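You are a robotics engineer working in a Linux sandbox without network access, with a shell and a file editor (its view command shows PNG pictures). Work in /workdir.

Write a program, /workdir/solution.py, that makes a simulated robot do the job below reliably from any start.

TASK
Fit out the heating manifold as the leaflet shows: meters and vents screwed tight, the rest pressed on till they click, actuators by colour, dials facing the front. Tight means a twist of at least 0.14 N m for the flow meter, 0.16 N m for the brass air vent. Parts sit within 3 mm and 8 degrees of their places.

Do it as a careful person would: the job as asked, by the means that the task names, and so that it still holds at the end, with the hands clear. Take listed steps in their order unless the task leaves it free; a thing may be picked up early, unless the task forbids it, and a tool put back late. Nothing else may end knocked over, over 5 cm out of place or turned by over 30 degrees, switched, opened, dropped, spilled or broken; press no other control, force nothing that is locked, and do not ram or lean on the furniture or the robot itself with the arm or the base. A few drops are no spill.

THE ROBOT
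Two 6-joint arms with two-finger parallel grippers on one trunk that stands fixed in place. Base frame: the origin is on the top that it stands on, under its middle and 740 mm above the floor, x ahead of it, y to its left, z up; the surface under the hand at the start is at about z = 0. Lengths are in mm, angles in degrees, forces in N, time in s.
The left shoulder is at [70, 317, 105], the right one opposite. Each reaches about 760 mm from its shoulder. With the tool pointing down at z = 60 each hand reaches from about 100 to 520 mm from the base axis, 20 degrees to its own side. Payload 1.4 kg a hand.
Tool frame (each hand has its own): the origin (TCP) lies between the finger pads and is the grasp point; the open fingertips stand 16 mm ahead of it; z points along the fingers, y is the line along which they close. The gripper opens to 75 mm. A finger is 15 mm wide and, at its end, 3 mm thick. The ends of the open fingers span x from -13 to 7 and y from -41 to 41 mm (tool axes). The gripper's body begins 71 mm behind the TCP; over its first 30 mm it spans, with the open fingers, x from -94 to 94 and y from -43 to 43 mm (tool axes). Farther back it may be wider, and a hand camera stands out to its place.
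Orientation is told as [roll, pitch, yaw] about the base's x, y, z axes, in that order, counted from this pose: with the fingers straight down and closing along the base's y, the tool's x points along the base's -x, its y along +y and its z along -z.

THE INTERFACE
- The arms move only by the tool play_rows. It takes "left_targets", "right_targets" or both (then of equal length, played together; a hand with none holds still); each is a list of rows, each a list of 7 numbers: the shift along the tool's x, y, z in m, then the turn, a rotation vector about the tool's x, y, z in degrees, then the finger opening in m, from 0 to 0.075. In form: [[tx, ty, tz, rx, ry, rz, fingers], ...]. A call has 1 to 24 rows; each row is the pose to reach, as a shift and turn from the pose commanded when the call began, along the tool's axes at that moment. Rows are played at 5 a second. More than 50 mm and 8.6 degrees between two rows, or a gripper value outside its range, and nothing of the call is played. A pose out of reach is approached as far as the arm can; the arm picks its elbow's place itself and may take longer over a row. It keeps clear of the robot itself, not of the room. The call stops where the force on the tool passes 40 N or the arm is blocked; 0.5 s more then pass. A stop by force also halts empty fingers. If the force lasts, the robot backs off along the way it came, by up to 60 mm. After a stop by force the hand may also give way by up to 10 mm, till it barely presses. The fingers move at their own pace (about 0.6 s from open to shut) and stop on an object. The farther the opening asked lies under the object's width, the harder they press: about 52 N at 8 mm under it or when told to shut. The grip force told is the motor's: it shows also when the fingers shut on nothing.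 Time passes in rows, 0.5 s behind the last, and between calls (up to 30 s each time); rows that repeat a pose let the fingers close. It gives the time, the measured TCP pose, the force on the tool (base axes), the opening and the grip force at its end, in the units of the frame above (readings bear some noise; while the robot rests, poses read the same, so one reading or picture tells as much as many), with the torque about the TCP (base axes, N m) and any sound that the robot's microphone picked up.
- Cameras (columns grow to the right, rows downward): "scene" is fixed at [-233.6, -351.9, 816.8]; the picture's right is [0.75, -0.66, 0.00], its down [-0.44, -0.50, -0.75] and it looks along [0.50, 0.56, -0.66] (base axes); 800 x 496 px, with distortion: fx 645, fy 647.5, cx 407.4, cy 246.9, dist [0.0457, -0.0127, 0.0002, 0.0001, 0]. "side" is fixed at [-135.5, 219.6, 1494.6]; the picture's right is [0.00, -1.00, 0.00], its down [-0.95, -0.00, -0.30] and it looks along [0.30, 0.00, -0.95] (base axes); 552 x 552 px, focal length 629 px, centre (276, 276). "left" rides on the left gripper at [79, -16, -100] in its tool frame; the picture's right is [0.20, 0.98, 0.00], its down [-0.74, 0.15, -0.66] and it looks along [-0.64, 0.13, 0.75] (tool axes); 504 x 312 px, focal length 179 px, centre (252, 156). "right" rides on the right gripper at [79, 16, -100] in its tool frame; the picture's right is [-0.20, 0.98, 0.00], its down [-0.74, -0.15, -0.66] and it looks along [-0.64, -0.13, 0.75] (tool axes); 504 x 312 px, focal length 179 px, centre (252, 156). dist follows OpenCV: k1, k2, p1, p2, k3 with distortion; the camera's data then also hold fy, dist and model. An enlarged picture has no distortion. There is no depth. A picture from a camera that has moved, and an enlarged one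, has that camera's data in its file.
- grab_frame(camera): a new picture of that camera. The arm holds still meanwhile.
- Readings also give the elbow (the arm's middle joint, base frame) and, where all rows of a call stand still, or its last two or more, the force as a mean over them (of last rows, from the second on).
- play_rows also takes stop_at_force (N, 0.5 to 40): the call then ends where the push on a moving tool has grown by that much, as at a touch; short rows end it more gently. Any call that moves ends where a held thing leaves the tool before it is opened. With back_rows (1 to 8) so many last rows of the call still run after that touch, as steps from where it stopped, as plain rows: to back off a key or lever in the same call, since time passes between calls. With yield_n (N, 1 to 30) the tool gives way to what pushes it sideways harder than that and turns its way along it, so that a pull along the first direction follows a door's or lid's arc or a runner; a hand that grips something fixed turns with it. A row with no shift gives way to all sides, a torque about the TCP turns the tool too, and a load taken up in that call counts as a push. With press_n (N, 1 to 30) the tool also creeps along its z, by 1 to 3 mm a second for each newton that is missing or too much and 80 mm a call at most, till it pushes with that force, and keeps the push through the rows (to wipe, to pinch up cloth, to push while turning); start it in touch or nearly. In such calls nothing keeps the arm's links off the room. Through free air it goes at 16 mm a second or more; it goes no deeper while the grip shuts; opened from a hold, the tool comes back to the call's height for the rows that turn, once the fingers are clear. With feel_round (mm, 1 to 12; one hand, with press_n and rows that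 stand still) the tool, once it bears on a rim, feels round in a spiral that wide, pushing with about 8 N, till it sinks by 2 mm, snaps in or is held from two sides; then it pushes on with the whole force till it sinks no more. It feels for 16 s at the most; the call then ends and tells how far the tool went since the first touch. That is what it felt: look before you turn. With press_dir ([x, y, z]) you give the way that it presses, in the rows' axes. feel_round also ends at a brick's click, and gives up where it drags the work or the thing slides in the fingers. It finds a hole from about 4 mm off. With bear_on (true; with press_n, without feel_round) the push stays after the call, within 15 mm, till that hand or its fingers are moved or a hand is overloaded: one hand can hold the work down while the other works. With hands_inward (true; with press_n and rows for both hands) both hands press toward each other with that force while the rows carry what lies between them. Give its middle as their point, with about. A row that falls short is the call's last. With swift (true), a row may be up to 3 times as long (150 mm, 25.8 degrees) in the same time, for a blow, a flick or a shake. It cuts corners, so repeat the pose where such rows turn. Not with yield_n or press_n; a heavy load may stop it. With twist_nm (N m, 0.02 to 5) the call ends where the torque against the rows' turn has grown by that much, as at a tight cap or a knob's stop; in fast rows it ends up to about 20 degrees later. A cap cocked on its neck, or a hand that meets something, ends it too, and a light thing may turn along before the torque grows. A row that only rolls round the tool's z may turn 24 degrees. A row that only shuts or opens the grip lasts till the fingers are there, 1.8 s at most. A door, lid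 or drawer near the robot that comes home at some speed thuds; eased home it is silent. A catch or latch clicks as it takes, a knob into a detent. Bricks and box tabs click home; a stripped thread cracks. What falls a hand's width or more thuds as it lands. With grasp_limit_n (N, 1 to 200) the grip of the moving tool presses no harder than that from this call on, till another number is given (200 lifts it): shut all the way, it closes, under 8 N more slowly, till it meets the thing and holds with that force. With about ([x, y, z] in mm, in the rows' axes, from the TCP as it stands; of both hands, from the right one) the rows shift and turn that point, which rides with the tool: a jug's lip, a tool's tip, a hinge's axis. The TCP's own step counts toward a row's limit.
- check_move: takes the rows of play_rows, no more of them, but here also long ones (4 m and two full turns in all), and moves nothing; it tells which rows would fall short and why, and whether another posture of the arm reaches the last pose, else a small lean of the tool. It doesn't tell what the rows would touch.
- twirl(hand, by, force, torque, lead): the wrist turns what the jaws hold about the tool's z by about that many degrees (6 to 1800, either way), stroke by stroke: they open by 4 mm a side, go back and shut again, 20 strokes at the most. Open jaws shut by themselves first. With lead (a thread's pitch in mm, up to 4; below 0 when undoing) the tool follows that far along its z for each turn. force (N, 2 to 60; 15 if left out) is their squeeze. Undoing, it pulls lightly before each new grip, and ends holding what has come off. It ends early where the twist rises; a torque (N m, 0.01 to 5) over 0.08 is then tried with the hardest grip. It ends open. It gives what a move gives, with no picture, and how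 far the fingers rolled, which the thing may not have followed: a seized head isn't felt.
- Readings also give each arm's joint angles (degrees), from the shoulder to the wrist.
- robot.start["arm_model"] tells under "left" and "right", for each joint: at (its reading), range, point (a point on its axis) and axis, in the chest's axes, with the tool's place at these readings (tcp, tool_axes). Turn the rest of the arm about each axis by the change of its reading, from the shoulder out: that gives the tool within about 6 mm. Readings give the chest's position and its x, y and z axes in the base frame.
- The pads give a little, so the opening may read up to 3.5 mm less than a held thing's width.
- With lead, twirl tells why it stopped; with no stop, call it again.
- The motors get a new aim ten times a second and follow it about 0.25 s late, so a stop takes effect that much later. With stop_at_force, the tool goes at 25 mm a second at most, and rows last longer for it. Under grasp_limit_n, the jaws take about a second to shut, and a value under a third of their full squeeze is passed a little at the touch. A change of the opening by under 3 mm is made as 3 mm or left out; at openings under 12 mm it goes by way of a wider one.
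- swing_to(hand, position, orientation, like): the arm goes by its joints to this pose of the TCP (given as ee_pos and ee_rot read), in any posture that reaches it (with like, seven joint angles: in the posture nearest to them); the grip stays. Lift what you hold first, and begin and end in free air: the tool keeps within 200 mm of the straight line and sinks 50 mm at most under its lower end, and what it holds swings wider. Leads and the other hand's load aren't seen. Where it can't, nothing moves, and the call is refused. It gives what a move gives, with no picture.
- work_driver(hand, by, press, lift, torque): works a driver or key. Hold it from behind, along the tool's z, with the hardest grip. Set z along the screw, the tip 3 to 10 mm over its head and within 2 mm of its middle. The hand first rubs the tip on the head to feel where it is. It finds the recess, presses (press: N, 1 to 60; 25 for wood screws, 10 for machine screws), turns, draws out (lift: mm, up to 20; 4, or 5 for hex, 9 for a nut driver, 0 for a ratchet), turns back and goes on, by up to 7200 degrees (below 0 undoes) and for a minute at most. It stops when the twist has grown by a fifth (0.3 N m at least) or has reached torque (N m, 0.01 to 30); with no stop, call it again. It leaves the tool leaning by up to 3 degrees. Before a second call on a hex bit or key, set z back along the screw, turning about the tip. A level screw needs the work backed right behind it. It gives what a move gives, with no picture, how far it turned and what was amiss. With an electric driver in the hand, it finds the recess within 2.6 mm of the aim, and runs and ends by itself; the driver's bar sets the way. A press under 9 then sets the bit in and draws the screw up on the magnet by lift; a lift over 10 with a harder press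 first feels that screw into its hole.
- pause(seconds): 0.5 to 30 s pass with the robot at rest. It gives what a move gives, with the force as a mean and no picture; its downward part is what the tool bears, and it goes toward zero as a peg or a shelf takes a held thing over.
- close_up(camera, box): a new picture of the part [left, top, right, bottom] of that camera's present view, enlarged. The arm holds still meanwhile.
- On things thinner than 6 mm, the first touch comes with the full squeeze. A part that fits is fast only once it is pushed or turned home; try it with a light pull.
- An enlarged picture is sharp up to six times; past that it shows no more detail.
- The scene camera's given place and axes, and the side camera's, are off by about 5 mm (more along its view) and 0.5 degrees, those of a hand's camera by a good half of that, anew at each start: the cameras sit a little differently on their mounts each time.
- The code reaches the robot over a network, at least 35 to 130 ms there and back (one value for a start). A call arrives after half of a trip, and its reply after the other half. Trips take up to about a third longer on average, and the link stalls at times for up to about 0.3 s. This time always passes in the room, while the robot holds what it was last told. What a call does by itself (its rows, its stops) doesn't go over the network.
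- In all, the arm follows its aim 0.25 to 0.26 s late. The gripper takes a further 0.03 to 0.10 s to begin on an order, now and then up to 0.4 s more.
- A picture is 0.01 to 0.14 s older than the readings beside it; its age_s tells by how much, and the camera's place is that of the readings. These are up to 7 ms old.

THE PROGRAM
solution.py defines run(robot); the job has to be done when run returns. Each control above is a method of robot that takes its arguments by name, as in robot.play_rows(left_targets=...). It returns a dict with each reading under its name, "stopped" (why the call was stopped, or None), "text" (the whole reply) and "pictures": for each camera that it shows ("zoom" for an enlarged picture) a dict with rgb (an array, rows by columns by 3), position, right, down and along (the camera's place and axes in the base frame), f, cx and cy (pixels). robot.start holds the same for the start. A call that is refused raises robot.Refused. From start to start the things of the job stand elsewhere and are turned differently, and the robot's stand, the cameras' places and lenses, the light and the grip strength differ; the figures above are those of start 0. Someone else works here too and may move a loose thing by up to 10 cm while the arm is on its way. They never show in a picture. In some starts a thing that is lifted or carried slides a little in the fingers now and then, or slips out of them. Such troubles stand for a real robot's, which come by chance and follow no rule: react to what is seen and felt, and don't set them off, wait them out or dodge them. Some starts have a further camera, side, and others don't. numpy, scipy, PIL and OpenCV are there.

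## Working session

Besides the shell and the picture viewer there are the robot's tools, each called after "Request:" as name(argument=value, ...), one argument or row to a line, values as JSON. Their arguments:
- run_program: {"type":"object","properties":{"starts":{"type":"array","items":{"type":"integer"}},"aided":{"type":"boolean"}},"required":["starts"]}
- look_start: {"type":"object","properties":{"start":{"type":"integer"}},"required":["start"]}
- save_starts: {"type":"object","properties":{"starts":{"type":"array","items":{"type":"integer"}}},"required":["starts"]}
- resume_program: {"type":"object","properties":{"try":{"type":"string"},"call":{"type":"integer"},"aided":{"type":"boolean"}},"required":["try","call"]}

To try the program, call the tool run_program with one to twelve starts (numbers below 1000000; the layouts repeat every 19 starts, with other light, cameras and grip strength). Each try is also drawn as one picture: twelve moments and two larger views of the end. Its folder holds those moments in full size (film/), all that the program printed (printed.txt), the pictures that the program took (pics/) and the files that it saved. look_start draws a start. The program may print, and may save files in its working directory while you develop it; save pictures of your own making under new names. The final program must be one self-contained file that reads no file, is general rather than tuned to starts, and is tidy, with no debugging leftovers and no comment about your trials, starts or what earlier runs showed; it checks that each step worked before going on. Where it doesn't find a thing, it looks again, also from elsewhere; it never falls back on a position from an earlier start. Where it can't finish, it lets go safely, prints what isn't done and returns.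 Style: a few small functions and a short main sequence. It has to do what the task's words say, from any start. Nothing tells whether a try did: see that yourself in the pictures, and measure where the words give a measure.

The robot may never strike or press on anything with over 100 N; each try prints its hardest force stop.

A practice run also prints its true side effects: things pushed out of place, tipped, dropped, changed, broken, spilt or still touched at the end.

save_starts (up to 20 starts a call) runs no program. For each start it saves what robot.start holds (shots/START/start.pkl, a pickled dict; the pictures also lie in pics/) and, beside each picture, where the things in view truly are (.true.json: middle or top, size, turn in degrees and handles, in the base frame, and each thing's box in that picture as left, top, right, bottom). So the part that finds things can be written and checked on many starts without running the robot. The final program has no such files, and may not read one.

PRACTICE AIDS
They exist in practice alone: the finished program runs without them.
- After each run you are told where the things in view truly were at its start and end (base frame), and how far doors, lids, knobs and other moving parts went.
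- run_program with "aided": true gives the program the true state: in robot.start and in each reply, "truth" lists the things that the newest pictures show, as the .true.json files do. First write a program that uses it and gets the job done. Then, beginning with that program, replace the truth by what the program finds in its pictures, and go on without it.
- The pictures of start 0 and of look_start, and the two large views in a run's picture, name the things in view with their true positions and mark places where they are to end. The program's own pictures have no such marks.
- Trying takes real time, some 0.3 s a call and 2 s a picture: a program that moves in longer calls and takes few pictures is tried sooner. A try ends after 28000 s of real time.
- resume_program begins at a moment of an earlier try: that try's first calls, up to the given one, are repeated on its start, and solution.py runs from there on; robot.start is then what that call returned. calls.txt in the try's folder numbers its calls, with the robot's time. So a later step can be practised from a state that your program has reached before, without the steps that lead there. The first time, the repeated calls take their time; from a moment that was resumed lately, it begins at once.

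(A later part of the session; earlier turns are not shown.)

View /workdir/tmp/s.png

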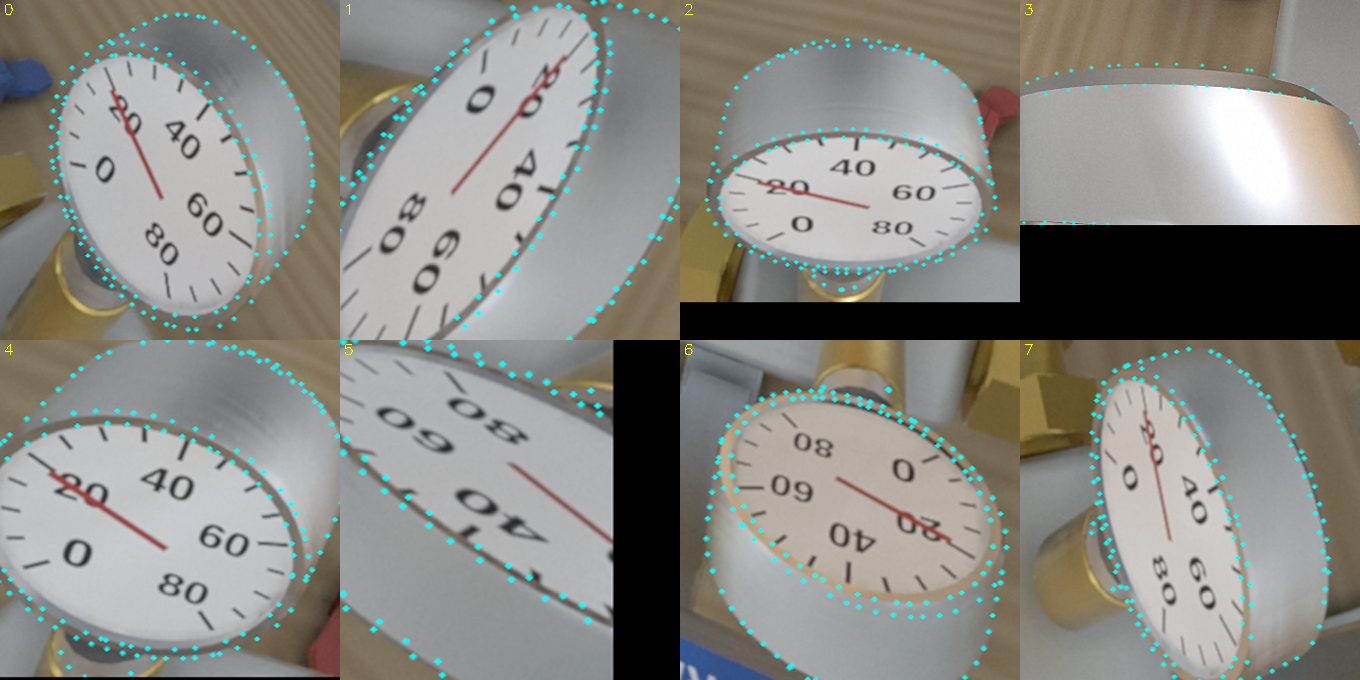

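```bash
cd /workdir; wc -l src/*.py; cat dev/cfg.py; cat dev/x3.py; ls runs | tail -20
```

```text
   71 src/a_geo.py
  208 src/b_shape.py
  194 src/c_sight.py
  253 src/d_arm.py
  171 src/e_bench.py
  256 src/f_find.py
  163 src/g_plan.py
  557 src/h_work.py
 1873 total
import glob
states=glob.glob('/workdir/runs/047_start42/states/0334_end.pkl')
def exp(b,S):
    b.sounds.append('snap')
    for k in (16,17):
        seat=S[k][1];d=min((p for p in b.parts if p.kind=='dial'),key=lambda p:norm(p.T[:3,3]-seat[:3,3]));T0=d.T
        for i in range(2): d.T=T0;faces_front(b,d,seat)
        for yaw in (8,-60,180) if k==16 else (-8,120):
            try:
                log('== to',yaw);a=turn_dial(b,d,seat@rz(yaw));leave_seated(a,seat);d.T=seat
                faces_front(b,d,seat);log('belief',heading((inv(seat)@d.T)[:3,0]))
            except Setback as x: log('!!',x)
        fasten(b,d,seat)
"""whole job, or part of it; dev/cfg.py tells what"""
import sys,pickle,time,glob,os,traceback
sys.path[:0]=['/workdir/src','/workdir/dev']
from h_work import *
import h_work,dbg
from dbg import Spy
def run(robot):
    cfg={};exec(open('/workdir/dev/cfg.py').read(),cfg)
    t0=time.process_time();todo=cfg.get('steps',range(18))
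    if robot.start['time']>0:
        f=min(cfg['states'],key=lambda f:abs(pickle.load(open(f,'rb')).time-robot.start['time']))
        import fix;b=fix.update(pickle.load(open(f,"rb")));b.robot=Spy(robot,int(os.path.basename(f)[:4]))
        for a in b.arms: a.robot=b.robot
        todo=[k for k in todo if k>=b.step]
    else:
        b=Bench(Spy(robot));b.step=0;survey(b);keep('survey',b,True);todo=cfg.get('only',todo)
    S=seats(b);out=[]
    if 'exp' in cfg:
        cfg.update({k:v for k,v in globals().items() if k not in cfg});cfg['exp'](b,S);keep('end',b);return
    for k in todo:
        b.step=k;c=STATE['calls']
        ok=install(b,*S[k]);out.append(f"{k}{'' if ok else ' FAILED'}")
        if not ok and cfg.get('halt',True): break
    b.step+=1;keep('end',b)
    clear_hands(b)
    L=open('log.txt').read().split('\n')
    print('steps',len(out),[o for o in out if 'F' in o],'calls',STATE['calls'],'cpu',round(time.process_time()-t0),[l.replace('!! SETBACK ','').strip()[:50] for l in L if 'SETBACK' in l][:14])
044_start19
044_start21
044_start22
044_start24
045_start25
045_start26
045_start27
045_start28
045_start29
045_start31
046_start30
047_start39
047_start41
047_start42
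047_start44
047_start45
047_start46
048_start39
049_start39
050_start42
```

```bash
cd /workdir; cat src/h_work.py
```

```text
from g_plan import *
# ---------------------------------------------------------------- looking closely


def about(point, T):
    """The motion T as made about a point."""
    return shift(*point) @ T @ shift(*-point)


def any_pose(arm, part, starts, offsets, spread, things=()):
    """Like refine, for a part in close pictures, from poses that differ widely; each is tried at some offsets."""
    whole, trial, tries = arm.look(), Thing(part.lifted_solids if part is arm.held else part.solids), []
    for trial.T in starts:
        scores = rate_poses(whole, trial, offsets @ trial.T, 2, whole.gripper, 3)
        tries.append((scores.max(), offsets[scores.argmax()] @ trial.T))
    tries = [part.T] + [T for _, T in sorted(tries, key=lambda t: -t[0])[:400] if has_room(part, T, things)][:30]
    view, others, fits = arm.zoom(apply(np.array(tries), part.points).reshape(-1, 3)), [*things, *whole.gripper], []
    for trial.T in tries:
        trial.T, support = refine([view], trial, [5, 4, 3, 2, 1.5, 1, 0.7], spread, others)
        fits.append((support * len(outline(trial, view.T[:3, 3], 2, others)[0]) ** 0.5, trial.T, support))
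    snap("any " + part.name, view, [Thing(trial.solids, max(fits, key=lambda fit: fit[0])[1])], others)  # DBG
    return max(fits, key=lambda fit: fit[0])[1:]


def tumbled(part):
    """A part turned in all ways, with the middle of its bulk at the origin."""
    return pose(Rotation.random(2500 if part.kind == "dial" else 400, random_state=0).as_matrix()) @ shift(*-part.bulk)


def loose_fits(bench, arm, part, whole):
    """Fits of a loose part to close pictures, with the support that each has to spare: first as it was,
    then in any of its rests, then leaning in any way."""
    things, seen = bench.visible(part), Thing(part.solids, part.T)
    others = [*things, *whole.gripper]
    x, y, yaw = grid(range(-12, 13, 2), range(-12, 13, 2), [0] if all_round(part, part.T) else range(-20, 21, 5))
    poses = shift(x, y) @ about(part.centre(), rz(yaw)) @ part.T
    seen.T = poses[(rate_poses(whole, seen, poses, 2, others, 3) - np.hypot(x, y) / 400).argmax()]
    view = arm.zoom(seen.corners())
    T, support = refine([view], seen, [4, 3, 2, 1, 0.7], [4, 4, 2.5, 0.3, 0.3, 8], others)
    snap("inspect " + part.name, view, [Thing(part.solids, T)], others)  # DBG
    yield T, support - (0.3 if racked(part.T) else 0.4)
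    resting = np.concatenate([rz(np.arange(0, 360, 6)) @ T @ shift(*-part.bulk) for T in RESTS[part.kind]])
    place, offsets = apply(part.T, part.bulk), shift(*grid(*[np.arange(-38.5, 39, 3.5)] * 2))
    for turns, tilt in () if racked(part.T) else ((resting, 0.3), (tumbled(part), 12)):
        heights = -apply(turns, part.points)[..., 2].min(1)
        x, y = (place + np.outer(heights - place[2], unit(whole.T[:3, 3] - place)))[:, :2].T
        T, support = any_pose(arm, part, shift(x, y, heights) @ turns, offsets, [4, 4, 3, tilt, tilt, 12], things)
        yield T, support - 0.5


def inspect(bench, arm, part):
    """Fits a loose part's pose to close pictures, and tells whether it has hardly changed.

    If they don't show the part, it is lost; once it is found again, a poorer fit will do.
    """
    whole, likeness = arm.look(), []
    for T, spare in loose_fits(bench, arm, part, whole):
        likeness.append(np.divide(*colour_evidence(whole, Thing(part.solids, T), bench.visible(part))))
        moved, turned = norm(apply(T, part.middle) - part.centre()), norm(to_twist(T @ inv(part.T))[3:])
        log("  inspect", part.name, spare, likeness[-1], apply(T, part.middle) - part.centre(), to_twist(T @ inv(part.T))[3:])  # DBG
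        if spare + 0.1 * part.doubted > 0 and (likeness[-1] > 0 or racked(T) or spare > 0.2 and moved < 20):
            part.T, part.doubted = T, False
            return moved < 9 and turned < 13
        if len(likeness) == 2 and max(likeness) < 0:
            break
    raise Lost(f"the {part.name} is not where it was")


def see_held(arm):
    """Fits the held part's pose in the fingers to close pictures."""
    part, tool = arm.held, arm.tool()
    others, whole = [arm.gripper()], arm.look()
    x, z, pitch = grid(range(-8, 9, 2), range(-8, 13, 2), range(-28, 29, 4))
    poses = tool @ shift(x, 0, z) @ about(np.array([0, 0, 6.0]), ry(pitch)) @ arm.hold
    rates = rate_poses(whole, Thing(part.lifted_solids, part.T), poses, 1.5, others, 3) - np.sqrt(x ** 2 + z ** 2 + pitch ** 2 / 4) / 120
    guesses = np.array([part.T, poses[np.where(pitch == 0, rates, -9).argmax()], poses[rates.argmax()]])
    view = arm.zoom(apply(guesses, part.points).reshape(-1, 3))
    fits = [refine([view], Thing(part.lifted_solids, T), [3, 2, 1, 0.7], [2, 1.5, 2, 1.5, 4, 1.5], others, tool) for T in guesses]
    T, support = max(fits, key=lambda fit: fit[1] - angle_between(fit[0][:3, 2], part.T[:3, 2]) / 100)
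    log("  held", support, to_twist(inv(tool) @ T @ inv(arm.hold)), "of", *[f[1] for f in fits], pitch[rates.argmax()])  # DBG
    snap("held " + part.name, view, [Thing(part.lifted_solids, T)], others)  # DBG
    if support > 0.35:
        part.T, arm.hold = T, inv(tool) @ T
    elif not arm.grasp.by_wall:
        x, z = grid(*[range(-12, 13, 3)] * 2)
        starts = shift(*apply(part.T, part.bulk)) @ tumbled(part)
        T, support = any_pose(arm, part, starts, tool @ shift(x, 0, z) @ inv(tool), [4, 4, 4, 12, 12, 12])
        log("  held anyhow", support, to_twist(inv(tool) @ T @ inv(arm.hold)))  # DBG
        if support > 0.6:
            part.T, arm.hold = T, inv(tool) @ T
            raise Setback(f"the {part.name} has turned in the fingers")


def see_seat(bench, arm, seat):
    """Corrects the arm's place by close pictures of the manifold round a seat."""
    views = [arm.zoom(seat[:3, 3] + box((-50, 0, 50), (-70, 0, 70), (-15, 25)), 0), arm.look()]
    others = [arm.gripper(), *(part for part in bench.parts if part.seated or part is arm.held)]
    T, support = refine(views, bench.manifold, [5, 3, 2, 1, 0.7], [4, 4, 4, 0.4, 0.4, 0.4], others)
    log("  seat", support, apply(T @ inv(bench.manifold.T), seat[:3, 3]) - seat[:3, 3])  # DBG
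    snap("seat", views[0], [Thing(bench.manifold.solids, T)], others)  # DBG
    if support < 0.4:
        raise Setback("the manifold is not seen well")
    arm.local = bench.manifold.T @ inv(T) @ arm.local
    arm.take(arm.reply)


def look_at(bench, part, toward=UP):
    """Takes a hand camera to where it sees a part closely from one side; gives that arm."""
    point, choices = apply(part.T, part.bulk), []
    for arm in bench.arms:
        pool = bench.lookouts(arm)
        eyes, distance = arm.camera(pool)[:, :3, 3], in_sight(arm, pool, point[None])[:, 0]
        _, free = cast([*bench.visible(part), *POSTS], point, eyes)
        worth = np.exp(5 * unit(eyes - point) @ toward) / np.maximum(distance, 150) * np.where(free > distance, 1, 0.1)
        choices.append((worth.max(), arm, pool[worth.argmax()]))
    worth, arm, q = max(choices, key=lambda choice: choice[0])
    if not worth:
        raise Setback(f"the {part.name} can't be seen")
    bench.travel(arm, q)
    return arm


def search(bench, part, near):
    """Looks for a part round a place, then all over the bench, and has a close look at whatever is like it."""
    for arm in bench.arms:
        arm.grip(75)
    x, y = np.mgrid[-120:121:20, -120:121:20]
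    views, part.T, part.doubted = [], None, False
    for points, most, count in ((np.dstack([x + near[0], y + near[1], 0 * x + 10]), 4, 2), (cells(bench, 10, 12), 14, 8)):
        tour(bench, points, views, most, 1)
        found = sightings(bench, views, cache(partial(top_view, bench, views)), part, 4 + count)
        for _, part.T in sorted(found, key=lambda entry: -entry[0])[:count]:
            log("  maybe", part.name, part.centre().round(), _)  # DBG
            with suppress(Setback):
                inspect(bench, look_at(bench, part), part)
                part.doubted = True
                return
        part.T = None


# ---------------------------------------------------------------- moving the parts


class Lost(Setback):
    """The part in work is not where it was thought to be."""


def close_on(arm, part, grasp, T):
    """Brings the open fingers round a part along the tool, and grips it."""
    back = max(BACK, lift_of(part, part.T) - 15)
    arm.way_out = T @ shift(z=-back)
    arm.settle(T @ shift(z=12 - back), arm.way_out, 1.2)
    arm.line(T, 4)
    log("   at", to_twist(inv(T) @ arm.tool()))  # DBG
    if (inv(T) @ arm.tool())[2, 3] < -9:
        raise Setback("the fingers are held up")
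    arm.grip(0)
    log("  grip", arm.width, "for", grasp.width, arm.reply[arm.name + "_grasp_force"])  # DBG
    if not -6 < arm.width - grasp.width < 4:
        raise (Setback if part.seated and arm.width > 5 else Lost)(f"the fingers missed the {part.name}")
    arm.held, arm.hold, arm.grasp, arm.taken_at = part, inv(T) @ part.T, grasp, T


def release(arm):
    """Lets go of the held part where it is and takes the fingers away."""
    part, arm.held = arm.held, None
    T = arm.tool()
    arm.grip(opening_for(arm.grasp.width, part.T))
    arm.way_out = T @ shift(z=-max(BACK, lift_of(part, part.T) - 15))
    arm.withdraw()


def pick(bench, part, arm, grasp, T):
    tool = inv(part.T) @ T
    arm.grip(roomy_opening(bench, arm, part, grasp, T))
    bench.travel(arm, arm.reaching(T @ shift(z=-BACK - 5)))
    if not inspect(bench, arm, part):
        return
    T, lift = part.T @ tool, lift_of(part, part.T)
    close_on(arm, part, grasp, T)
    arm.way_out = shift(z=lift) @ T if lift else arm.way_out
    arm.withdraw()


def drag(bench, part, arm, T, move):
    """Draws a part over the table with the shut fingers set on it."""
    bench.bad_poses.append(T)
    arm.grip(0, 10)
    bench.travel(arm, arm.reaching(T @ shift(z=-BACK)))
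    before = part.centre()
    if not inspect(bench, arm, part):
        return bench.bad_poses.pop()
    T = shift(*(part.centre() - before)) @ T
    arm.way_out = T @ shift(z=-BACK)
    arm.settle(T @ shift(z=-8), T @ shift(z=-22), 1.5)
    arm.line(shift(z=-6) @ T, 3)
    start = apply(arm.tool(), arm.point())
    for beyond, depth in ((0, 6), (15, 5), (30, 4)):
        arm.line(shift(*beyond * unit(move[:2, 3]), -depth) @ move @ T, 4)
        gone = apply(arm.tool(), arm.point()) - start
        log("  dragged", gone, "for", move[:3, 3], "z", arm.tool()[2, 3] - T[2, 3], arm.reply[arm.name + "_ft_force"])  # DBG
        if norm(gone - move[:3, 3]) < 13:
            break
    part.T, arm.lead = shift(*gone[:2]) @ part.T, np.zeros(6)
    arm.play([arm.q])
    arm.way_out = shift(z=8) @ arm.tool() @ shift(z=-BACK)
    arm.withdraw()
    inspect(bench, arm, part)


def set_down(bench, arm, P):
    part, T = arm.held, P @ inv(arm.hold)
    bench.bad_poses.append(T)
    bench.travel(arm, arm.reaching(T @ shift(z=-BACK)))
    see_held(arm)
    T = P @ inv(arm.hold)
    arm.way_out = T @ shift(z=-BACK)
    arm.settle(shift(z=10) @ T, shift(z=22) @ T, 2)
    arm.line(shift(z=-2.5) @ T, 3)
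    log("  down", to_twist(inv(P) @ part.T))  # DBG
    if height(part, P) > 9:
        raise Setback(f"something lies under the {part.name}")
    bench.bad_poses.pop()
    part.T = shift(*(part.T - P)[:2, 3]) @ P
    release(arm)


def put_back(bench, arm):
    """Leaves the held part where it was taken."""
    T = shift(z=3) @ arm.taken_at
    above = shift(z=25) @ T if racked(T @ arm.hold) else T @ shift(z=-BACK)
    bench.travel(arm, arm.reaching(above))
    arm.settle(between(above, T, 10)[0], above, 2)
    arm.line(T, 3)
    arm.held.T = arm.taken_at @ inv(arm.grasp.tool)
    release(arm)


def height(part, seat):
    return part.T[2, 3] - seat[2, 3]


def on_axis(part, seat, rise=0):
    """The pose of a part at a height over its seat, with the turn that it has."""
    return shift(z=rise) @ seat @ rz(heading((inv(seat) @ part.T)[:3, 0]))


def press(arm, seat, forces):
    """Presses the held part down with each force in turn for as long as it sinks, till it clicks."""
    part, lead = arm.held, arm.lead
    T = on_axis(part, seat) @ inv(arm.hold)
    for force in forces:
        before = np.inf
        while not arm.clicked() and -8 < height(part, seat) < before - 3:
            before, arm.lead = height(part, seat), lead + arm.strain(force)
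            arm.line(shift(z=before - 5) @ T, 3)
            log("   push", force, (part.T - seat)[:3, 3], arm.reply[arm.name + "_ft_force"])  # DBG
    arm.lead = lead
    arm.line(shift(z=height(part, seat)) @ T, 4)


def put_on(bench, arm, seat):
    """Lines the held part up over its seat and lowers it till it is engaged."""
    part, edges = arm.held, EDGES[arm.held.kind]

    def above(rise):
        return shift(z=rise) @ seat @ inv(arm.hold)

    bench.bad_poses.append(above(0))
    bench.travel(arm, arm.reaching(above(lift_of(part, seat)), arm.point()))
    for nudge in (0, 1, -1, 2, -2):
        arm.way_out = above(lift_of(part, seat))
        arm.settle(above(edges[0] + 10), above(edges[0] + 22), 8)
        arm.lead = arm.aim - arm.q
        see_seat(bench, arm, seat)
        see_held(arm)
        aside = shift(*nudge * 1.2 * unit((arm.camera() - seat)[:2, 3]))
        for edge in edges:
            arm.settle(aside @ above(edge + 4), aside @ above(edge + 16), 0.6)
            arm.line(aside @ above(edge - 10), 3)
            log("  lowered", (part.T - seat)[:3, 3], "tilt", angle_between(part.T[:3, 2], UP), arm.reply[arm.name + "_ft_force"])  # DBG
            if height(part, seat) > edge - 4:
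                break
        if part.kind in THREADED:
            part.seated = thread_caught(bench, arm, seat)
        else:
            press(arm, seat, (0, 4, 7))
            log("  rests", (part.T - seat)[:3, 3])  # DBG
            part.seated = arm.clicked() or -4 < height(part, seat) < edges[-1] - 3.2
        if part.seated:
            return bench.bad_poses.pop()
        arm.withdraw()
    raise Setback(f"the {part.name} does not go on")


# ---------------------------------------------------------------- fastening

TIGHT, TURNING_GRIP = 0.22, dict(meter=44, vent=25)


def free_arc(bench, arm, seat):
    """How far the hand can turn the held part on its seat, either way from where it is."""
    grasp = Grasp(inv(arm.hold), arm.grasp.width)
    free = eases(bench, arm, arm.held, [on_axis(arm.held, seat)], [grasp], lifted=False)[0, 0]
    free = free > min(3, free[0] - 1)
    return [15 * sign * np.argmin(np.r_[free[::sign][sign > 0:][:12], False]) for sign in (1, -1)]


def swivel(arm, seat, T, start, end, **options):
    """Takes the tool along an arc about a seat's axis; the angles count from the pose T."""
    angles = np.linspace(start, end, int(abs(end - start) / 7) + 2)[1:]
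    return arm.follow(about(seat[:3, 3], rz(angles)) @ T, **options)


def thread_caught(bench, arm, seat):
    """Gives a lowered part its first turn, and tries it with a light pull."""
    part = arm.held
    swivel(arm, seat, arm.tool(arm.aim - arm.lead), 0, max(free_arc(bench, arm, seat)[1], -120))
    T, before = on_axis(part, seat, EDGES[part.kind][0]) @ inv(arm.hold), height(part, seat)
    log("  turned", (part.T - seat)[:3, 3], arm.reply[arm.name + "_wrist_torque"])  # DBG
    arm.way_out = shift(z=25) @ T
    arm.line(shift(z=14) @ T, 3)
    caught = height(part, seat) - before < 3.5
    log("  pulled", height(part, seat) - before, arm.reply[arm.name + "_ft_force"])  # DBG
    if caught:
        arm.line(T, 4)
    return caught


def regrasp(bench, part, seat):
    """Grips a part that is on its seat from above."""
    grasps = [grasp for grasp in GRASPS[part.kind] if grasp.steep and not grasp.cost]
    ease = np.array([eases(bench, arm, part, [part.T], grasps, lifted=False)[0] for arm in bench.arms])
    k, g, spin = np.unravel_index(ease.argmax(), ease.shape)
    take_seated(bench, bench.arms[k], part, grasps[g], part.T @ spins(part)[spin] @ grasps[g].tool)
    return bench.arms[k]


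def take_seated(bench, arm, part, grasp, T):
    bench.bad_poses.append(T)
    arm.grip(roomy_opening(bench, arm, part, grasp, T))
    bench.travel(arm, arm.reaching(T @ shift(z=-max(BACK, lift_of(part, part.T) - 15))))
    see_seat(bench, arm, part.T)
    close_on(arm, part, grasp, T)
    bench.bad_poses.pop()


def tighten(bench, arm, seat):
    """Screws the held part down, stroke by stroke, till two strokes running end at the twist that makes it tight."""
    part, angle, stops = arm.held, 0, 0
    start, end = free_arc(bench, arm, seat)
    start, end = min(start, max(end, -60) + 135), max(end, min(start, 60) - 135)
    T = on_axis(part, seat, 4) @ inv(arm.hold)
    log("  arc", start, end)  # DBG
    for _ in range(2400 // max(start - end, 30)):
        arm.held = None
        arm.grip(arm.grasp.width + 10)
        swivel(arm, seat, T, angle, start)
        log("   back", to_twist(inv(about(seat[:3, 3], rz(start)) @ T) @ arm.tool()))  # DBG
        arm.grip(0, TURNING_GRIP[part.kind])
        if arm.width < arm.grasp.width - 6:
            raise Lost(f"the {part.name} has left its port")
        arm.held = part
        stops = stops + 1 if swivel(arm, seat, T, start, end, twist_nm=TIGHT) else 0
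        angle = heading((arm.tool() @ inv(T))[:3, 0])
        log("   stroke", _, stops, angle, arm.width, arm.reply[arm.name + "_wrist_torque"], arm.reply[arm.name + "_ft_force"])  # DBG
        if stops == 2:
            return
    raise Setback(f"the {part.name} does not get tight")


def turn_dial(bench, part, seat):
    """Turns a dial in its socket till it is as the seat has it; gives the arm that holds it then."""
    grasps = [grasp for grasp in GRASPS["dial"] if grasp.tool[2, 2] < -0.7 and not grasp.cost]
    for _ in range(4):
        yaw, tries = heading((inv(seat) @ part.T)[:3, 0]), []
        for arm, end in product(bench.arms, (-yaw, 360 * np.sign(yaw) - yaw)):
            angles = np.linspace(0, end, 25)
            ease = np.minimum.accumulate(eases(bench, arm, part, part.T @ rz(angles), grasps, lifted=False))
            worth = np.minimum(ease, 5) * 100 + ease * 3 - abs(end - angles)[:, None, None] - abs(end) / 20
            k, g, spin = np.unravel_index(worth.argmax(), worth.shape)
            tries.append((worth.max(), arm, grasps[g], spins(part)[spin], angles[k], k == 24))
        _, arm, grasp, spin, angle, arrived = max(tries, key=lambda t: t[0])
        log("  turn dial", yaw, angle, _, GRASPS["dial"].index(grasp))  # DBG
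        T = part.T @ spin @ grasp.tool
        take_seated(bench, arm, part, grasp, T)
        swivel(arm, seat, T, 0, angle, twist_nm=0.3)
        log("  turned", to_twist(inv(seat) @ part.T))  # DBG
        if arrived:
            return arm
        leave_seated(arm, seat)
    raise Setback("the dial can't be turned to the front")


def leave_seated(arm, seat):
    part = arm.held
    part.T = on_axis(part, seat, np.clip(height(part, seat), 0, 8))
    release(arm)


def fasten(bench, part, seat):
    """Screws or presses home a part that is on its seat."""
    arm = next((arm for arm in bench.arms if arm.held), None)
    if arm and (part.kind == "dial" or not (arm.grasp.steep or arm.clicked())):
        arm = leave_seated(arm, seat)
    arm = arm or (turn_dial(bench, part, seat) if part.kind == "dial" else regrasp(bench, part, seat))
    if part.kind in THREADED:
        tighten(bench, arm, seat)
    else:
        press(arm, seat, (10, 17, 23, 28, 32))
    leave_seated(arm, seat)
    if part.kind == "dial" and not faces_front(bench, part, seat):
        raise Setback("the dial does not face the front")
    if stands_high(bench, arm, part, seat) if part.kind in THREADED else not arm.clicked():
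        raise Setback(f"the {part.name} is not home")
    part.T, part.fitted = on_axis(part, seat), True


def stands_high(bench, arm, part, seat):
    """Whether a close picture shows a part well above its seat."""
    see_seat(bench, arm, seat)
    part.T = on_axis(part, seat)
    view, others = arm.zoom(part.corners()), [*bench.visible(part), arm.gripper()]
    T, support = refine([view], part, [4, 3, 2, 1, 0.7], [0.7, 0.7, 4, 1, 1, 6], others)
    log("  check", part.name, support, to_twist(inv(seat) @ T))  # DBG
    snap("check " + part.name, view, [Thing(part.solids, T)], others)  # DBG
    return support > 0.55 and T[2, 3] - seat[2, 3] > 3.5


def faces_front(bench, dial, seat, elevation=55):
    """Looks at a dial in its socket from the front, and tells whether its printed side is turned straight there."""
    arm = look_at(bench, dial, (seat @ ry(elevation))[:3, :3] @ (-1, 0, 0))
    see_seat(bench, arm, seat)
    starts = dial.T @ rz(np.arange(0, 360, 15))
    T, support = any_pose(arm, dial, starts, shift(z=np.arange(-8, 9, 2)), [1, 1, 4, 1, 1, 15])
    T = T @ rz(180 * (apply(inv(T), arm.camera()[:3, 3])[0] > 0))
    y, z = np.mgrid[-12:12:0.4, 39:63:0.4]
    view = arm.zoom(dial.corners())
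    grey = sample(view.smooth, view.project(apply(T, np.dstack([0 * y - 7, y, z])))).mean(-1)
    printed = np.mean(grey < 0.8 * cv2.GaussianBlur(grey, (0, 0), 4)) > 0.015
    log("  check dial", support, to_twist(inv(seat) @ T), "thought", heading((inv(seat) @ dial.T)[:3, 0]), "print", 100 * np.mean(grey < 0.8 * cv2.GaussianBlur(grey, (0, 0), 4)), "eye", apply(inv(seat), arm.camera()[:3, 3]).round() - (0, 0, 51))  # DBG
    dial.T = on_axis(Thing(dial.solids, T), seat, height(dial, seat)) @ rz(180 * (not printed))
    return abs(heading((inv(seat) @ dial.T)[:3, 0])) < 4


# ---------------------------------------------------------------- the job


def seats(bench):
    """What goes where, in the leaflet's order."""
    front, rear = (bench.manifold.T @ bar for bar in BARS)
    return ([("meter", front @ shift(0, y, 86)) for y in PORTS]
            + [("collar", front @ shift(0, y, 83.2)) for y in PORTS]
            + [("vent", bar @ shift(0, VENT_Y, 86)) for bar in (front, rear)]
            + [(f"{colour} actuator", rear @ shift(0, y, 88.6)) for y, colour in zip(PORTS, bench.zones)]
            + [(f"{colour} handle", bar @ shift(0, VALVE_Y, 90.7) @ rz(90)) for colour, bar in (("blue", rear), ("red", front))]
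            + [("dial", bar @ shift(0, DIAL_Y, 84.5)) for bar in (rear, front)])


def fetch(bench, part, seat):
    """Picks a part up, or first draws it into the open."""
    ease, *plan = plan_pick(bench, part, seat)
    log(" pick", part.name, part.centre(), ease, plan[0].name, GRASPS[part.kind].index(plan[1]))  # DBG
    if ease < 4 and not lift_of(part, part.T):
        drag_ease, *drag_plan = plan_drag(bench, part)
        log(" drag", drag_ease)  # DBG
        if drag_ease > max(ease + 1, -2):
            return drag(bench, part, *drag_plan)
    if ease < -1:
        raise Lost(f"the {part.name} is out of reach")
    bench.bad_poses.append(plan[-1])
    pick(bench, part, *plan)
    bench.bad_poses.pop()


def deliver(bench, arm, seat):
    """Takes the held part to its seat, or to a place where it can be gripped better."""
    see_held(arm)
    takes = np.array([[20 if other is arm else -99] for other in bench.arms])
    ease, _, _, P = route(bench, arm.held, seat, [Grasp(inv(arm.hold), arm.grasp.width)], takes)
    log(" deliver", ease, P[:3, 3])  # DBG
    if ease < -2:
        put_back(bench, arm)
        raise Setback("the part sits badly in the fingers")
    (put_on if P[2, 3] > 75 else set_down)(bench, arm, P)


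def recover(bench, part, seat, trouble):
    """Frees the hands after a setback, and looks for the part if it is lost."""
    lost = isinstance(trouble, Lost)
    for arm in bench.arms:
        with suppress(Setback):
            if arm.held and (arm.width < arm.grasp.width - 6 or "left the tool" in str(trouble)):
                arm.held, lost = None, True
            if arm.held and part.seated:
                leave_seated(arm, seat)
            if not arm.held and arm.way_out is not None and arm.opening < 1 < arm.width:
                arm.grip(min(arm.width + 12, 75))
            arm.withdraw()
    if lost:
        part.seated = False
        with suppress(Setback):
            search(bench, part, seat[:3, 3] if part.T is None else part.centre())


def install(bench, name, seat):
    """Gets one part onto its seat and fast; tells whether that worked."""
    spare = [part for part in bench.parts if part.name == name and not part.fitted]
    part, setbacks = max(spare, key=lambda part: -99 if part.T is None else pick_ease(bench, part, part.T)), 0
    part = next((p for p in spare if p.seated or any(a.held is p for a in bench.arms)), part)  # DBG
    log("==", name)  # DBG
    bench.sounds.clear()
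    for _ in range(30):
        holder = next((arm for arm in bench.arms if arm.held), None)
        keep(name, bench)  # DBG
        try:
            if part.T is None:
                raise Lost(f"the {name} has not been seen")
            elif part.seated:
                fasten(bench, part, seat)
                return True
            elif holder:
                deliver(bench, holder, seat)
            else:
                fetch(bench, part, seat)
        except Setback as trouble:
            log("!! SETBACK", trouble)  # DBG
            recover(bench, part, seat, trouble)
            setbacks += 1
            if setbacks > 10:
                break
    return False


def clear_hands(bench):
    """Leaves the hands empty and out of the way."""
    for arm in bench.arms:
        with suppress(Setback):
            if arm.held:
                put_back(bench, arm)
    for arm in bench.arms:
        with suppress(Setback):
            bench.park(arm)


def run(robot):
    bench = Bench(robot)
    try:
        survey(bench)
    except Setback as trouble:
        print(f"Nothing is fitted: {trouble}.")
        return
    todo = seats(bench)
    while todo and install(bench, *todo[0]):
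        del todo[0]
    clear_hands(bench)
    print(f"Not fitted: {', '.join(name for name, _ in todo)}." if todo else "All parts are fitted.")
```

```bash
cd /workdir; cat src/a_geo.py src/b_shape.py
```

```text
"""Fits out the heating manifold: flow meters, collars, vents, actuators, handles and dials.

Lengths are in mm and angles in degrees. A pose is a 4 x 4 matrix in the base frame. Every part has
its origin at its foot and its z along the way it is put on.
"""
import re
from contextlib import suppress
from functools import cache, partial
from itertools import permutations, product

import cv2
import numpy as np
from numpy.linalg import inv, norm
from scipy.optimize import least_squares
from scipy.spatial import ConvexHull
from scipy.spatial.transform import Rotation
from dbg import log, snap, keep, STATE  # DBG

# ---------------------------------------------------------------- geometry

UP = np.array([0, 0, 1.0])


def pose(turn=np.eye(3), at=(0, 0, 0)):
    T = np.zeros(np.broadcast_shapes(np.shape(turn)[:-2], np.shape(at)[:-1]) + (4, 4))
    T[..., :3, :3], T[..., :3, 3], T[..., 3, 3] = turn, at, 1
    return T


def shift(x=0.0, y=0.0, z=0.0):
    return pose(at=np.stack(np.broadcast_arrays(x, y, z), -1))


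def rotation(axis, angle):
    T, i, j = np.tile(np.eye(4), np.shape(angle) + (1, 1)), (axis + 1) % 3, (axis + 2) % 3
    c, s = np.cos(np.radians(angle)), np.sin(np.radians(angle))
    T[..., i, i], T[..., i, j], T[..., j, i], T[..., j, j] = c, -s, s, c
    return T


rx, ry, rz = (partial(rotation, axis) for axis in range(3))


def from_twist(twist):
    return pose(Rotation.from_rotvec(twist[3:], degrees=True).as_matrix(), twist[:3])


def to_twist(T):
    return np.r_[T[:3, 3], Rotation.from_matrix(T[:3, :3]).as_rotvec(degrees=True)]


def apply(T, points):
    turned = np.asarray(points, float) @ np.swapaxes(T[..., :3, :3], -1, -2)
    return turned + (T[..., None, :3, 3] if np.ndim(points) > 1 else T[..., :3, 3])


def unit(v):
    return v / np.maximum(norm(v, axis=-1, keepdims=True), 1e-9)


def heading(v):
    return np.degrees(np.arctan2(v[1], v[0]))


def angle_between(a, b):
    return np.degrees(np.arccos(np.clip(unit(a) @ unit(b), -1, 1)))


def grid(*axes):
    """Every combination of some values, as one array for each axis."""
    return np.array(list(product(*axes)), float).T
from a_geo import *
# ---------------------------------------------------------------- shapes

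PAINTS = dict(
    brass=(148, 122, 52), steel=(135, 135, 135), mirror=(145, 145, 145), white=(165, 158, 152), glass=(185, 170, 180),
    shade=(85, 80, 75), dark=(60, 57, 55), black=(20, 18, 15), red=(115, 44, 38), hollow=(50, 23, 18), blue=(48, 64, 104),
    green=(62, 120, 75), yellow=(184, 150, 50), purple=(105, 74, 142), orange=(188, 102, 53), finger=(55, 55, 55),
    table=(135, 115, 88), wood=(112, 84, 55))
ZONES = ("green", "yellow", "purple", "orange")


class Body:
    """Some points, with the box and the ball round them."""

    def __init__(self, points):
        self.points = np.asarray(points, float)
        self.middle, self.half = (self.points.min(0) + self.points.max(0)) / 2, np.ptp(self.points, axis=0) / 2
        self.radius = norm(self.points - self.middle, axis=1).max()


class Solid(Body):
    """The convex hull of some points, in one paint."""

    def __init__(self, paint, points):
        super().__init__(points)
        self.paint, hull = paint, ConvexHull(self.points)
        self.planes = hull.equations[np.unique(hull.equations.round(4), axis=0, return_index=True)[1]]
        face, side = np.nonzero(hull.neighbors > np.arange(len(hull.neighbors))[:, None])
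        faces = hull.equations[face], hull.equations[hull.neighbors[face, side]]
        bent = (faces[0][:, :3] * faces[1][:, :3]).sum(1) < 0.99999
        self.edge_faces = [f[bent] for f in faces]
        self.edge_ends = [hull.simplices[face, (side + k) % 3][bent] for k in (1, 2)]


class Thing(Body):
    """Some solids at a pose."""

    def __init__(self, solids, T=None):
        super().__init__(np.vstack([s.points for s in solids]))
        self.solids, self.T = solids, T

    def centre(self):
        return apply(self.T, self.middle)

    def corners(self):
        return apply(self.T, self.points)


def clearance(things, balls, most=15.0):
    """How far each set of balls (x, y, z, radius) keeps from the things, up to `most`."""
    centres, radii = balls[..., :3].astype(np.float32), balls[..., 3].astype(np.float32)
    low, high = (centres - radii[..., None]).min(1) - most, (centres + radii[..., None]).max(1) + most
    gaps = np.full(len(balls), float(most))
    for thing in things:
        corners, back = thing.corners(), inv(thing.T).astype(np.float32)
        near = np.nonzero(((high > corners.min(0)) & (low < corners.max(0))).all(1))[0]
        local = centres[near] @ back[:3, :3].T + back[:3, 3]
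        owner, k = np.nonzero(within(thing, local, radii[near] + most))
        owner, local, radius = near[owner], local[owner, k], radii[near[owner], k]
        for solid in thing.solids if len(k) else ():
            k = within(solid, local, radius + most)
            np.minimum.at(gaps, owner[k], (local[k] @ solid.planes[:, :3].T + solid.planes[:, 3]).max(1) - radius[k])
    return gaps


def within(body, points, margin):
    """Which points lie near the box round a solid or a thing."""
    return np.logical_and.reduce([abs(points[..., k] - body.middle[k]) < margin + body.half[k] for k in range(3)])


def balls_at(T, balls):
    points = apply(T, balls[:, :3])
    return np.concatenate([points, np.broadcast_to(balls[:, 3:], points[..., :1].shape)], -1)


def filling(solids):
    """Balls that fill some solids."""
    balls = []
    for solid in solids:
        radius = solid.half.min()
        if radius > 2:
            points = solid.points[::4 if len(solid.points) > 30 else 1]
            balls.append(np.insert(solid.middle + (points - solid.middle) * (1 - radius / solid.half), 3, radius, axis=1))
    return np.unique(np.vstack(balls).round(1), axis=0)


def block(x, y, z, T=np.eye(4)):
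    return Thing([Solid("table", box(x, y, z))], T)


def box(x, y, z):
    return np.array(list(product(x, y, z)), float)


def lathe(profile, at=np.eye(4), sides=32):
    """The points of a profile of (radius, height) turned about z."""
    a = np.arange(sides) * 2 * np.pi / sides
    return apply(at, np.vstack([np.c_[r * np.cos(a), r * np.sin(a), np.full(sides, z)] for r, z in profile]))


def ring(paint, profile, count=14):
    """A hollow turned shape as so many sectors."""
    points = np.insert(profile, 1, 0, axis=1)
    return [(paint, apply(rz(360 / count * np.array([k, k + 0.5, k + 1])), points).reshape(-1, 3)) for k in range(count)]


def disc(radius, z, at=np.eye(4)):
    return lathe([(radius, z - 0.02), (radius, z + 0.02)], at)


BARS = (shift(), shift(89.7, 0, 40.2))
PORTS = (75, 25, -25, -75)
VENT_Y, DIAL_Y, VALVE_Y = -141, 136.8, 196.7


def bar_solids(rear):
    bar, along = BARS[rear], BARS[rear] @ shift(z=64.3) @ rx(-90) @ rz(30)
    solids = [Solid("steel", apply(bar, np.r_[box((-19.1, 19.1), (-157, 157), (48, 80.2)),
                                              box((-16, 16), (-157, 157), (45, 83.2))]))]
    holes = [(VENT_Y, 11.7, 93.6, 7.6), (DIAL_Y, 7.4, 108.8, 3.4)]
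    for y in PORTS:
        if rear:
            solids += [Solid("brass", lathe([(14.5, 88), (14.5, 100), (13.5, 101)], bar @ shift(y=y))),
                       Solid("brass", lathe([(18, 83), (18, 88.6)], bar @ shift(y=y), 6))]
        else:
            holes.append((y, 12.5, 93.5, 9.5))
    for y, radius, top, bore in holes:
        solids += [Solid("brass", lathe([(radius, 83), (radius, top - 0.6), (radius - 0.6, top)], bar @ shift(y=y))),
                   Solid("black", disc(bore, top, bar @ shift(y=y)))]
    for radius, start, end, sides in ((20.1, 159.7, 172.4, 6), (20.1, 221.3, 232.4, 6), (20.3, -172.5, -161, 6),
                                      (17.6, 183, 210.6, 32), (14.3, 172, 222, 32)):
        solids.append(Solid("brass", lathe([(radius, start), (radius, end)], along, sides)))
    for y in (-108, 108):
        solids += [Solid("steel", apply(bar, box((-16, 16), (y - 8, y + 8), (-bar[2, 3], 46)))),
                   Solid("steel", apply(bar, box((-45, 45), (y - 13, y + 13), (-bar[2, 3], 6 - bar[2, 3]))))]
    solids.append(Solid("steel", apply(bar, box((-10, 10), (-85, 85), (19, 46)))))
    return solids + [Solid("brass", lathe([(7.6, 64), (7.6, 90.7)], bar @ shift(y=VALVE_Y))),
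                     Solid("brass", box((-3.2, 3.2), (-3.2, 3.2), (90, 100.7)) + apply(bar, (0, VALVE_Y, 0))),
                     Solid("blue" if rear else "red", apply(bar, box((-19.15, -19), (109, 153), (57, 73.3))))]


def label_solids(colours):
    return [Solid(colour, apply(BARS[1], box((-19.15, -19), (y - 20.2, y + 20.2), (54.2, 76.1))))
            for y, colour in zip(PORTS, colours)]


def part_solids(kind, colour=None):
    if kind == "meter":
        shapes = [("brass", lathe([(9.3, 0), (9.3, 10)])), ("brass", lathe([(12.5, 10), (12.5, 11.5)])),
                  ("brass", lathe([(12, 11), (12, 20.8)])), ("dark", lathe([(11.1, 20.8), (11.1, 34.5)])),
                  ("glass", lathe([(9.7, 34.5), (9.7, 67.3), (7.7, 70)]))]
    elif kind == "vent":
        shapes = [("brass", lathe([(7.5, 0), (7.5, 9)])), ("brass", lathe([(10.7, 9), (10.7, 17)])),
                  ("brass", lathe([(11.3, 16.3), (15.3, 19.3), (15.3, 46)])),
                  ("brass", lathe([(17, 45.4), (17, 51), (15, 55.5)])),
                  ("dark", lathe([(4.1, 55.5), (4.1, 64), (3.1, 65)]))]
    elif kind == "collar":
        shapes = [("red", lathe([(15.9, 0), (16.5, 0.6), (16.5, 21.4), (15.9, 22)])),
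                  ("hollow", disc(13.3, 0)), ("hollow", disc(13.3, 22))]
    elif kind == "collar in the air":
        shapes = [*ring("red", [(13.7, 0), (15.9, 0), (16.5, 0.6), (16.5, 21.4), (15.9, 22), (13.7, 22)]),
                  *ring("hollow", [(13.4, 0.4), (13.8, 0.4), (13.8, 21.6), (13.4, 21.6)])]
    elif kind == "actuator":
        shapes = [("white", lathe([(19.3, 0), (19.6, 10)])), ("white", lathe([(20, 9), (21, 10), (21, 33.7)])),
                  (colour, lathe([(21, 33.7), (21, 46.3), (17.7, 51.5)])),
                  ("white", lathe([(8.1, 51.5), (8.1, 52)])), ("shade", disc(15.3, 0))]
    elif kind == "handle":
        wing = np.array([(x, y, z) for x, z in ((9, 4), (9, 15.1), (26.4, 7.3), (30, 13), (28.5, 23), (20, 23))
                         for y in (-3.4, 3.4)])
        shapes = [(colour, box((-9, 9), (-9, 9), (0, 16))), (colour, wing), (colour, wing * (-1, 1, 1))]
    else:
        back = shift(z=51) @ ry(90)
        shapes = [("mirror", points) for points in (
            lathe([(20, -7.3), (20, 4.5)], back), disc(20, 4.5, back), disc(18, 7, back),
            lathe([(2.9, 0), (3.9, 1.5), (3.9, 24.3)]), lathe([(7.2, 24.3), (7.2, 29)]), lathe([(3.5, 29), (3.5, 32)]))]
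    return [Solid(*shape) for shape in shapes]


LEAFLET = [Solid("white", apply(ry(29), box((0, 1), (-210, 210), (0, 297)))),
           Solid("steel", [(x, y, z) for x, z in ((4, 0), (240, 0), (140, 245)) for y in (-195, 195)])]
RACK = [Solid("wood", box((-94, 94), (-100, 100), (0, 28)))]
RACK_HOLES = dict(meter=[(-64, 66), (-64, 0), (-64, -66), (0, 66)], vent=[(0, 0), (0, -66)])


def gripper_solids(opening):
    solids = [Solid("finger", box((-96, 4), (-48, 48), (-80, -50)))]
    for side in (-1, 1):
        blade = [(x, side * (opening / 2 + t), z) for x, z, thick in
                 ((7, 16, 3), (-8, 16, 3), (8, -48, 27), (-50, -30, 20), (-50, -48, 27)) for t in (0, thick)]
        solids += [Solid("finger", blade),
                   Solid("finger", box((-96, 8), (side * opening / 2, side * (opening / 2 + 27)), (-60, -36)))]
    return solids


FINGER = ((14.5, -5, 3), (10, -9, 5), (5, -13, 7), (0, -17, 9), (-6, -23, 11), (-13, -32, 14), (-22, -46, 18),
          (-33, -72, 22), (-44, -92, 27), (-58, -92, 27))
HAND = np.array([(x, y, -76, 16) for x in (-84, -58, -32, -7) for y in (-36, -12, 12, 36)]
                + [(-44, 0, z, 33) for z in (-95, -120, -145, -170)] + [(x, 0, -100, 14) for x in (0, 18, 36, 54)], float)


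def finger_balls(opening):
    """Balls that fill the fingers; FINGER lists height, rear edge and thickness."""
    balls = []
    for (z, rear, thick), side in product(FINGER, (-1, 1)):
        r = thick / 2
        for x in np.linspace(7 - r, min(rear + r, 7 - r), int((7 - rear) / (r + 1)) + 1):
            balls.append((x, side * (opening / 2 + r), z, r))
    return np.array(balls)
```

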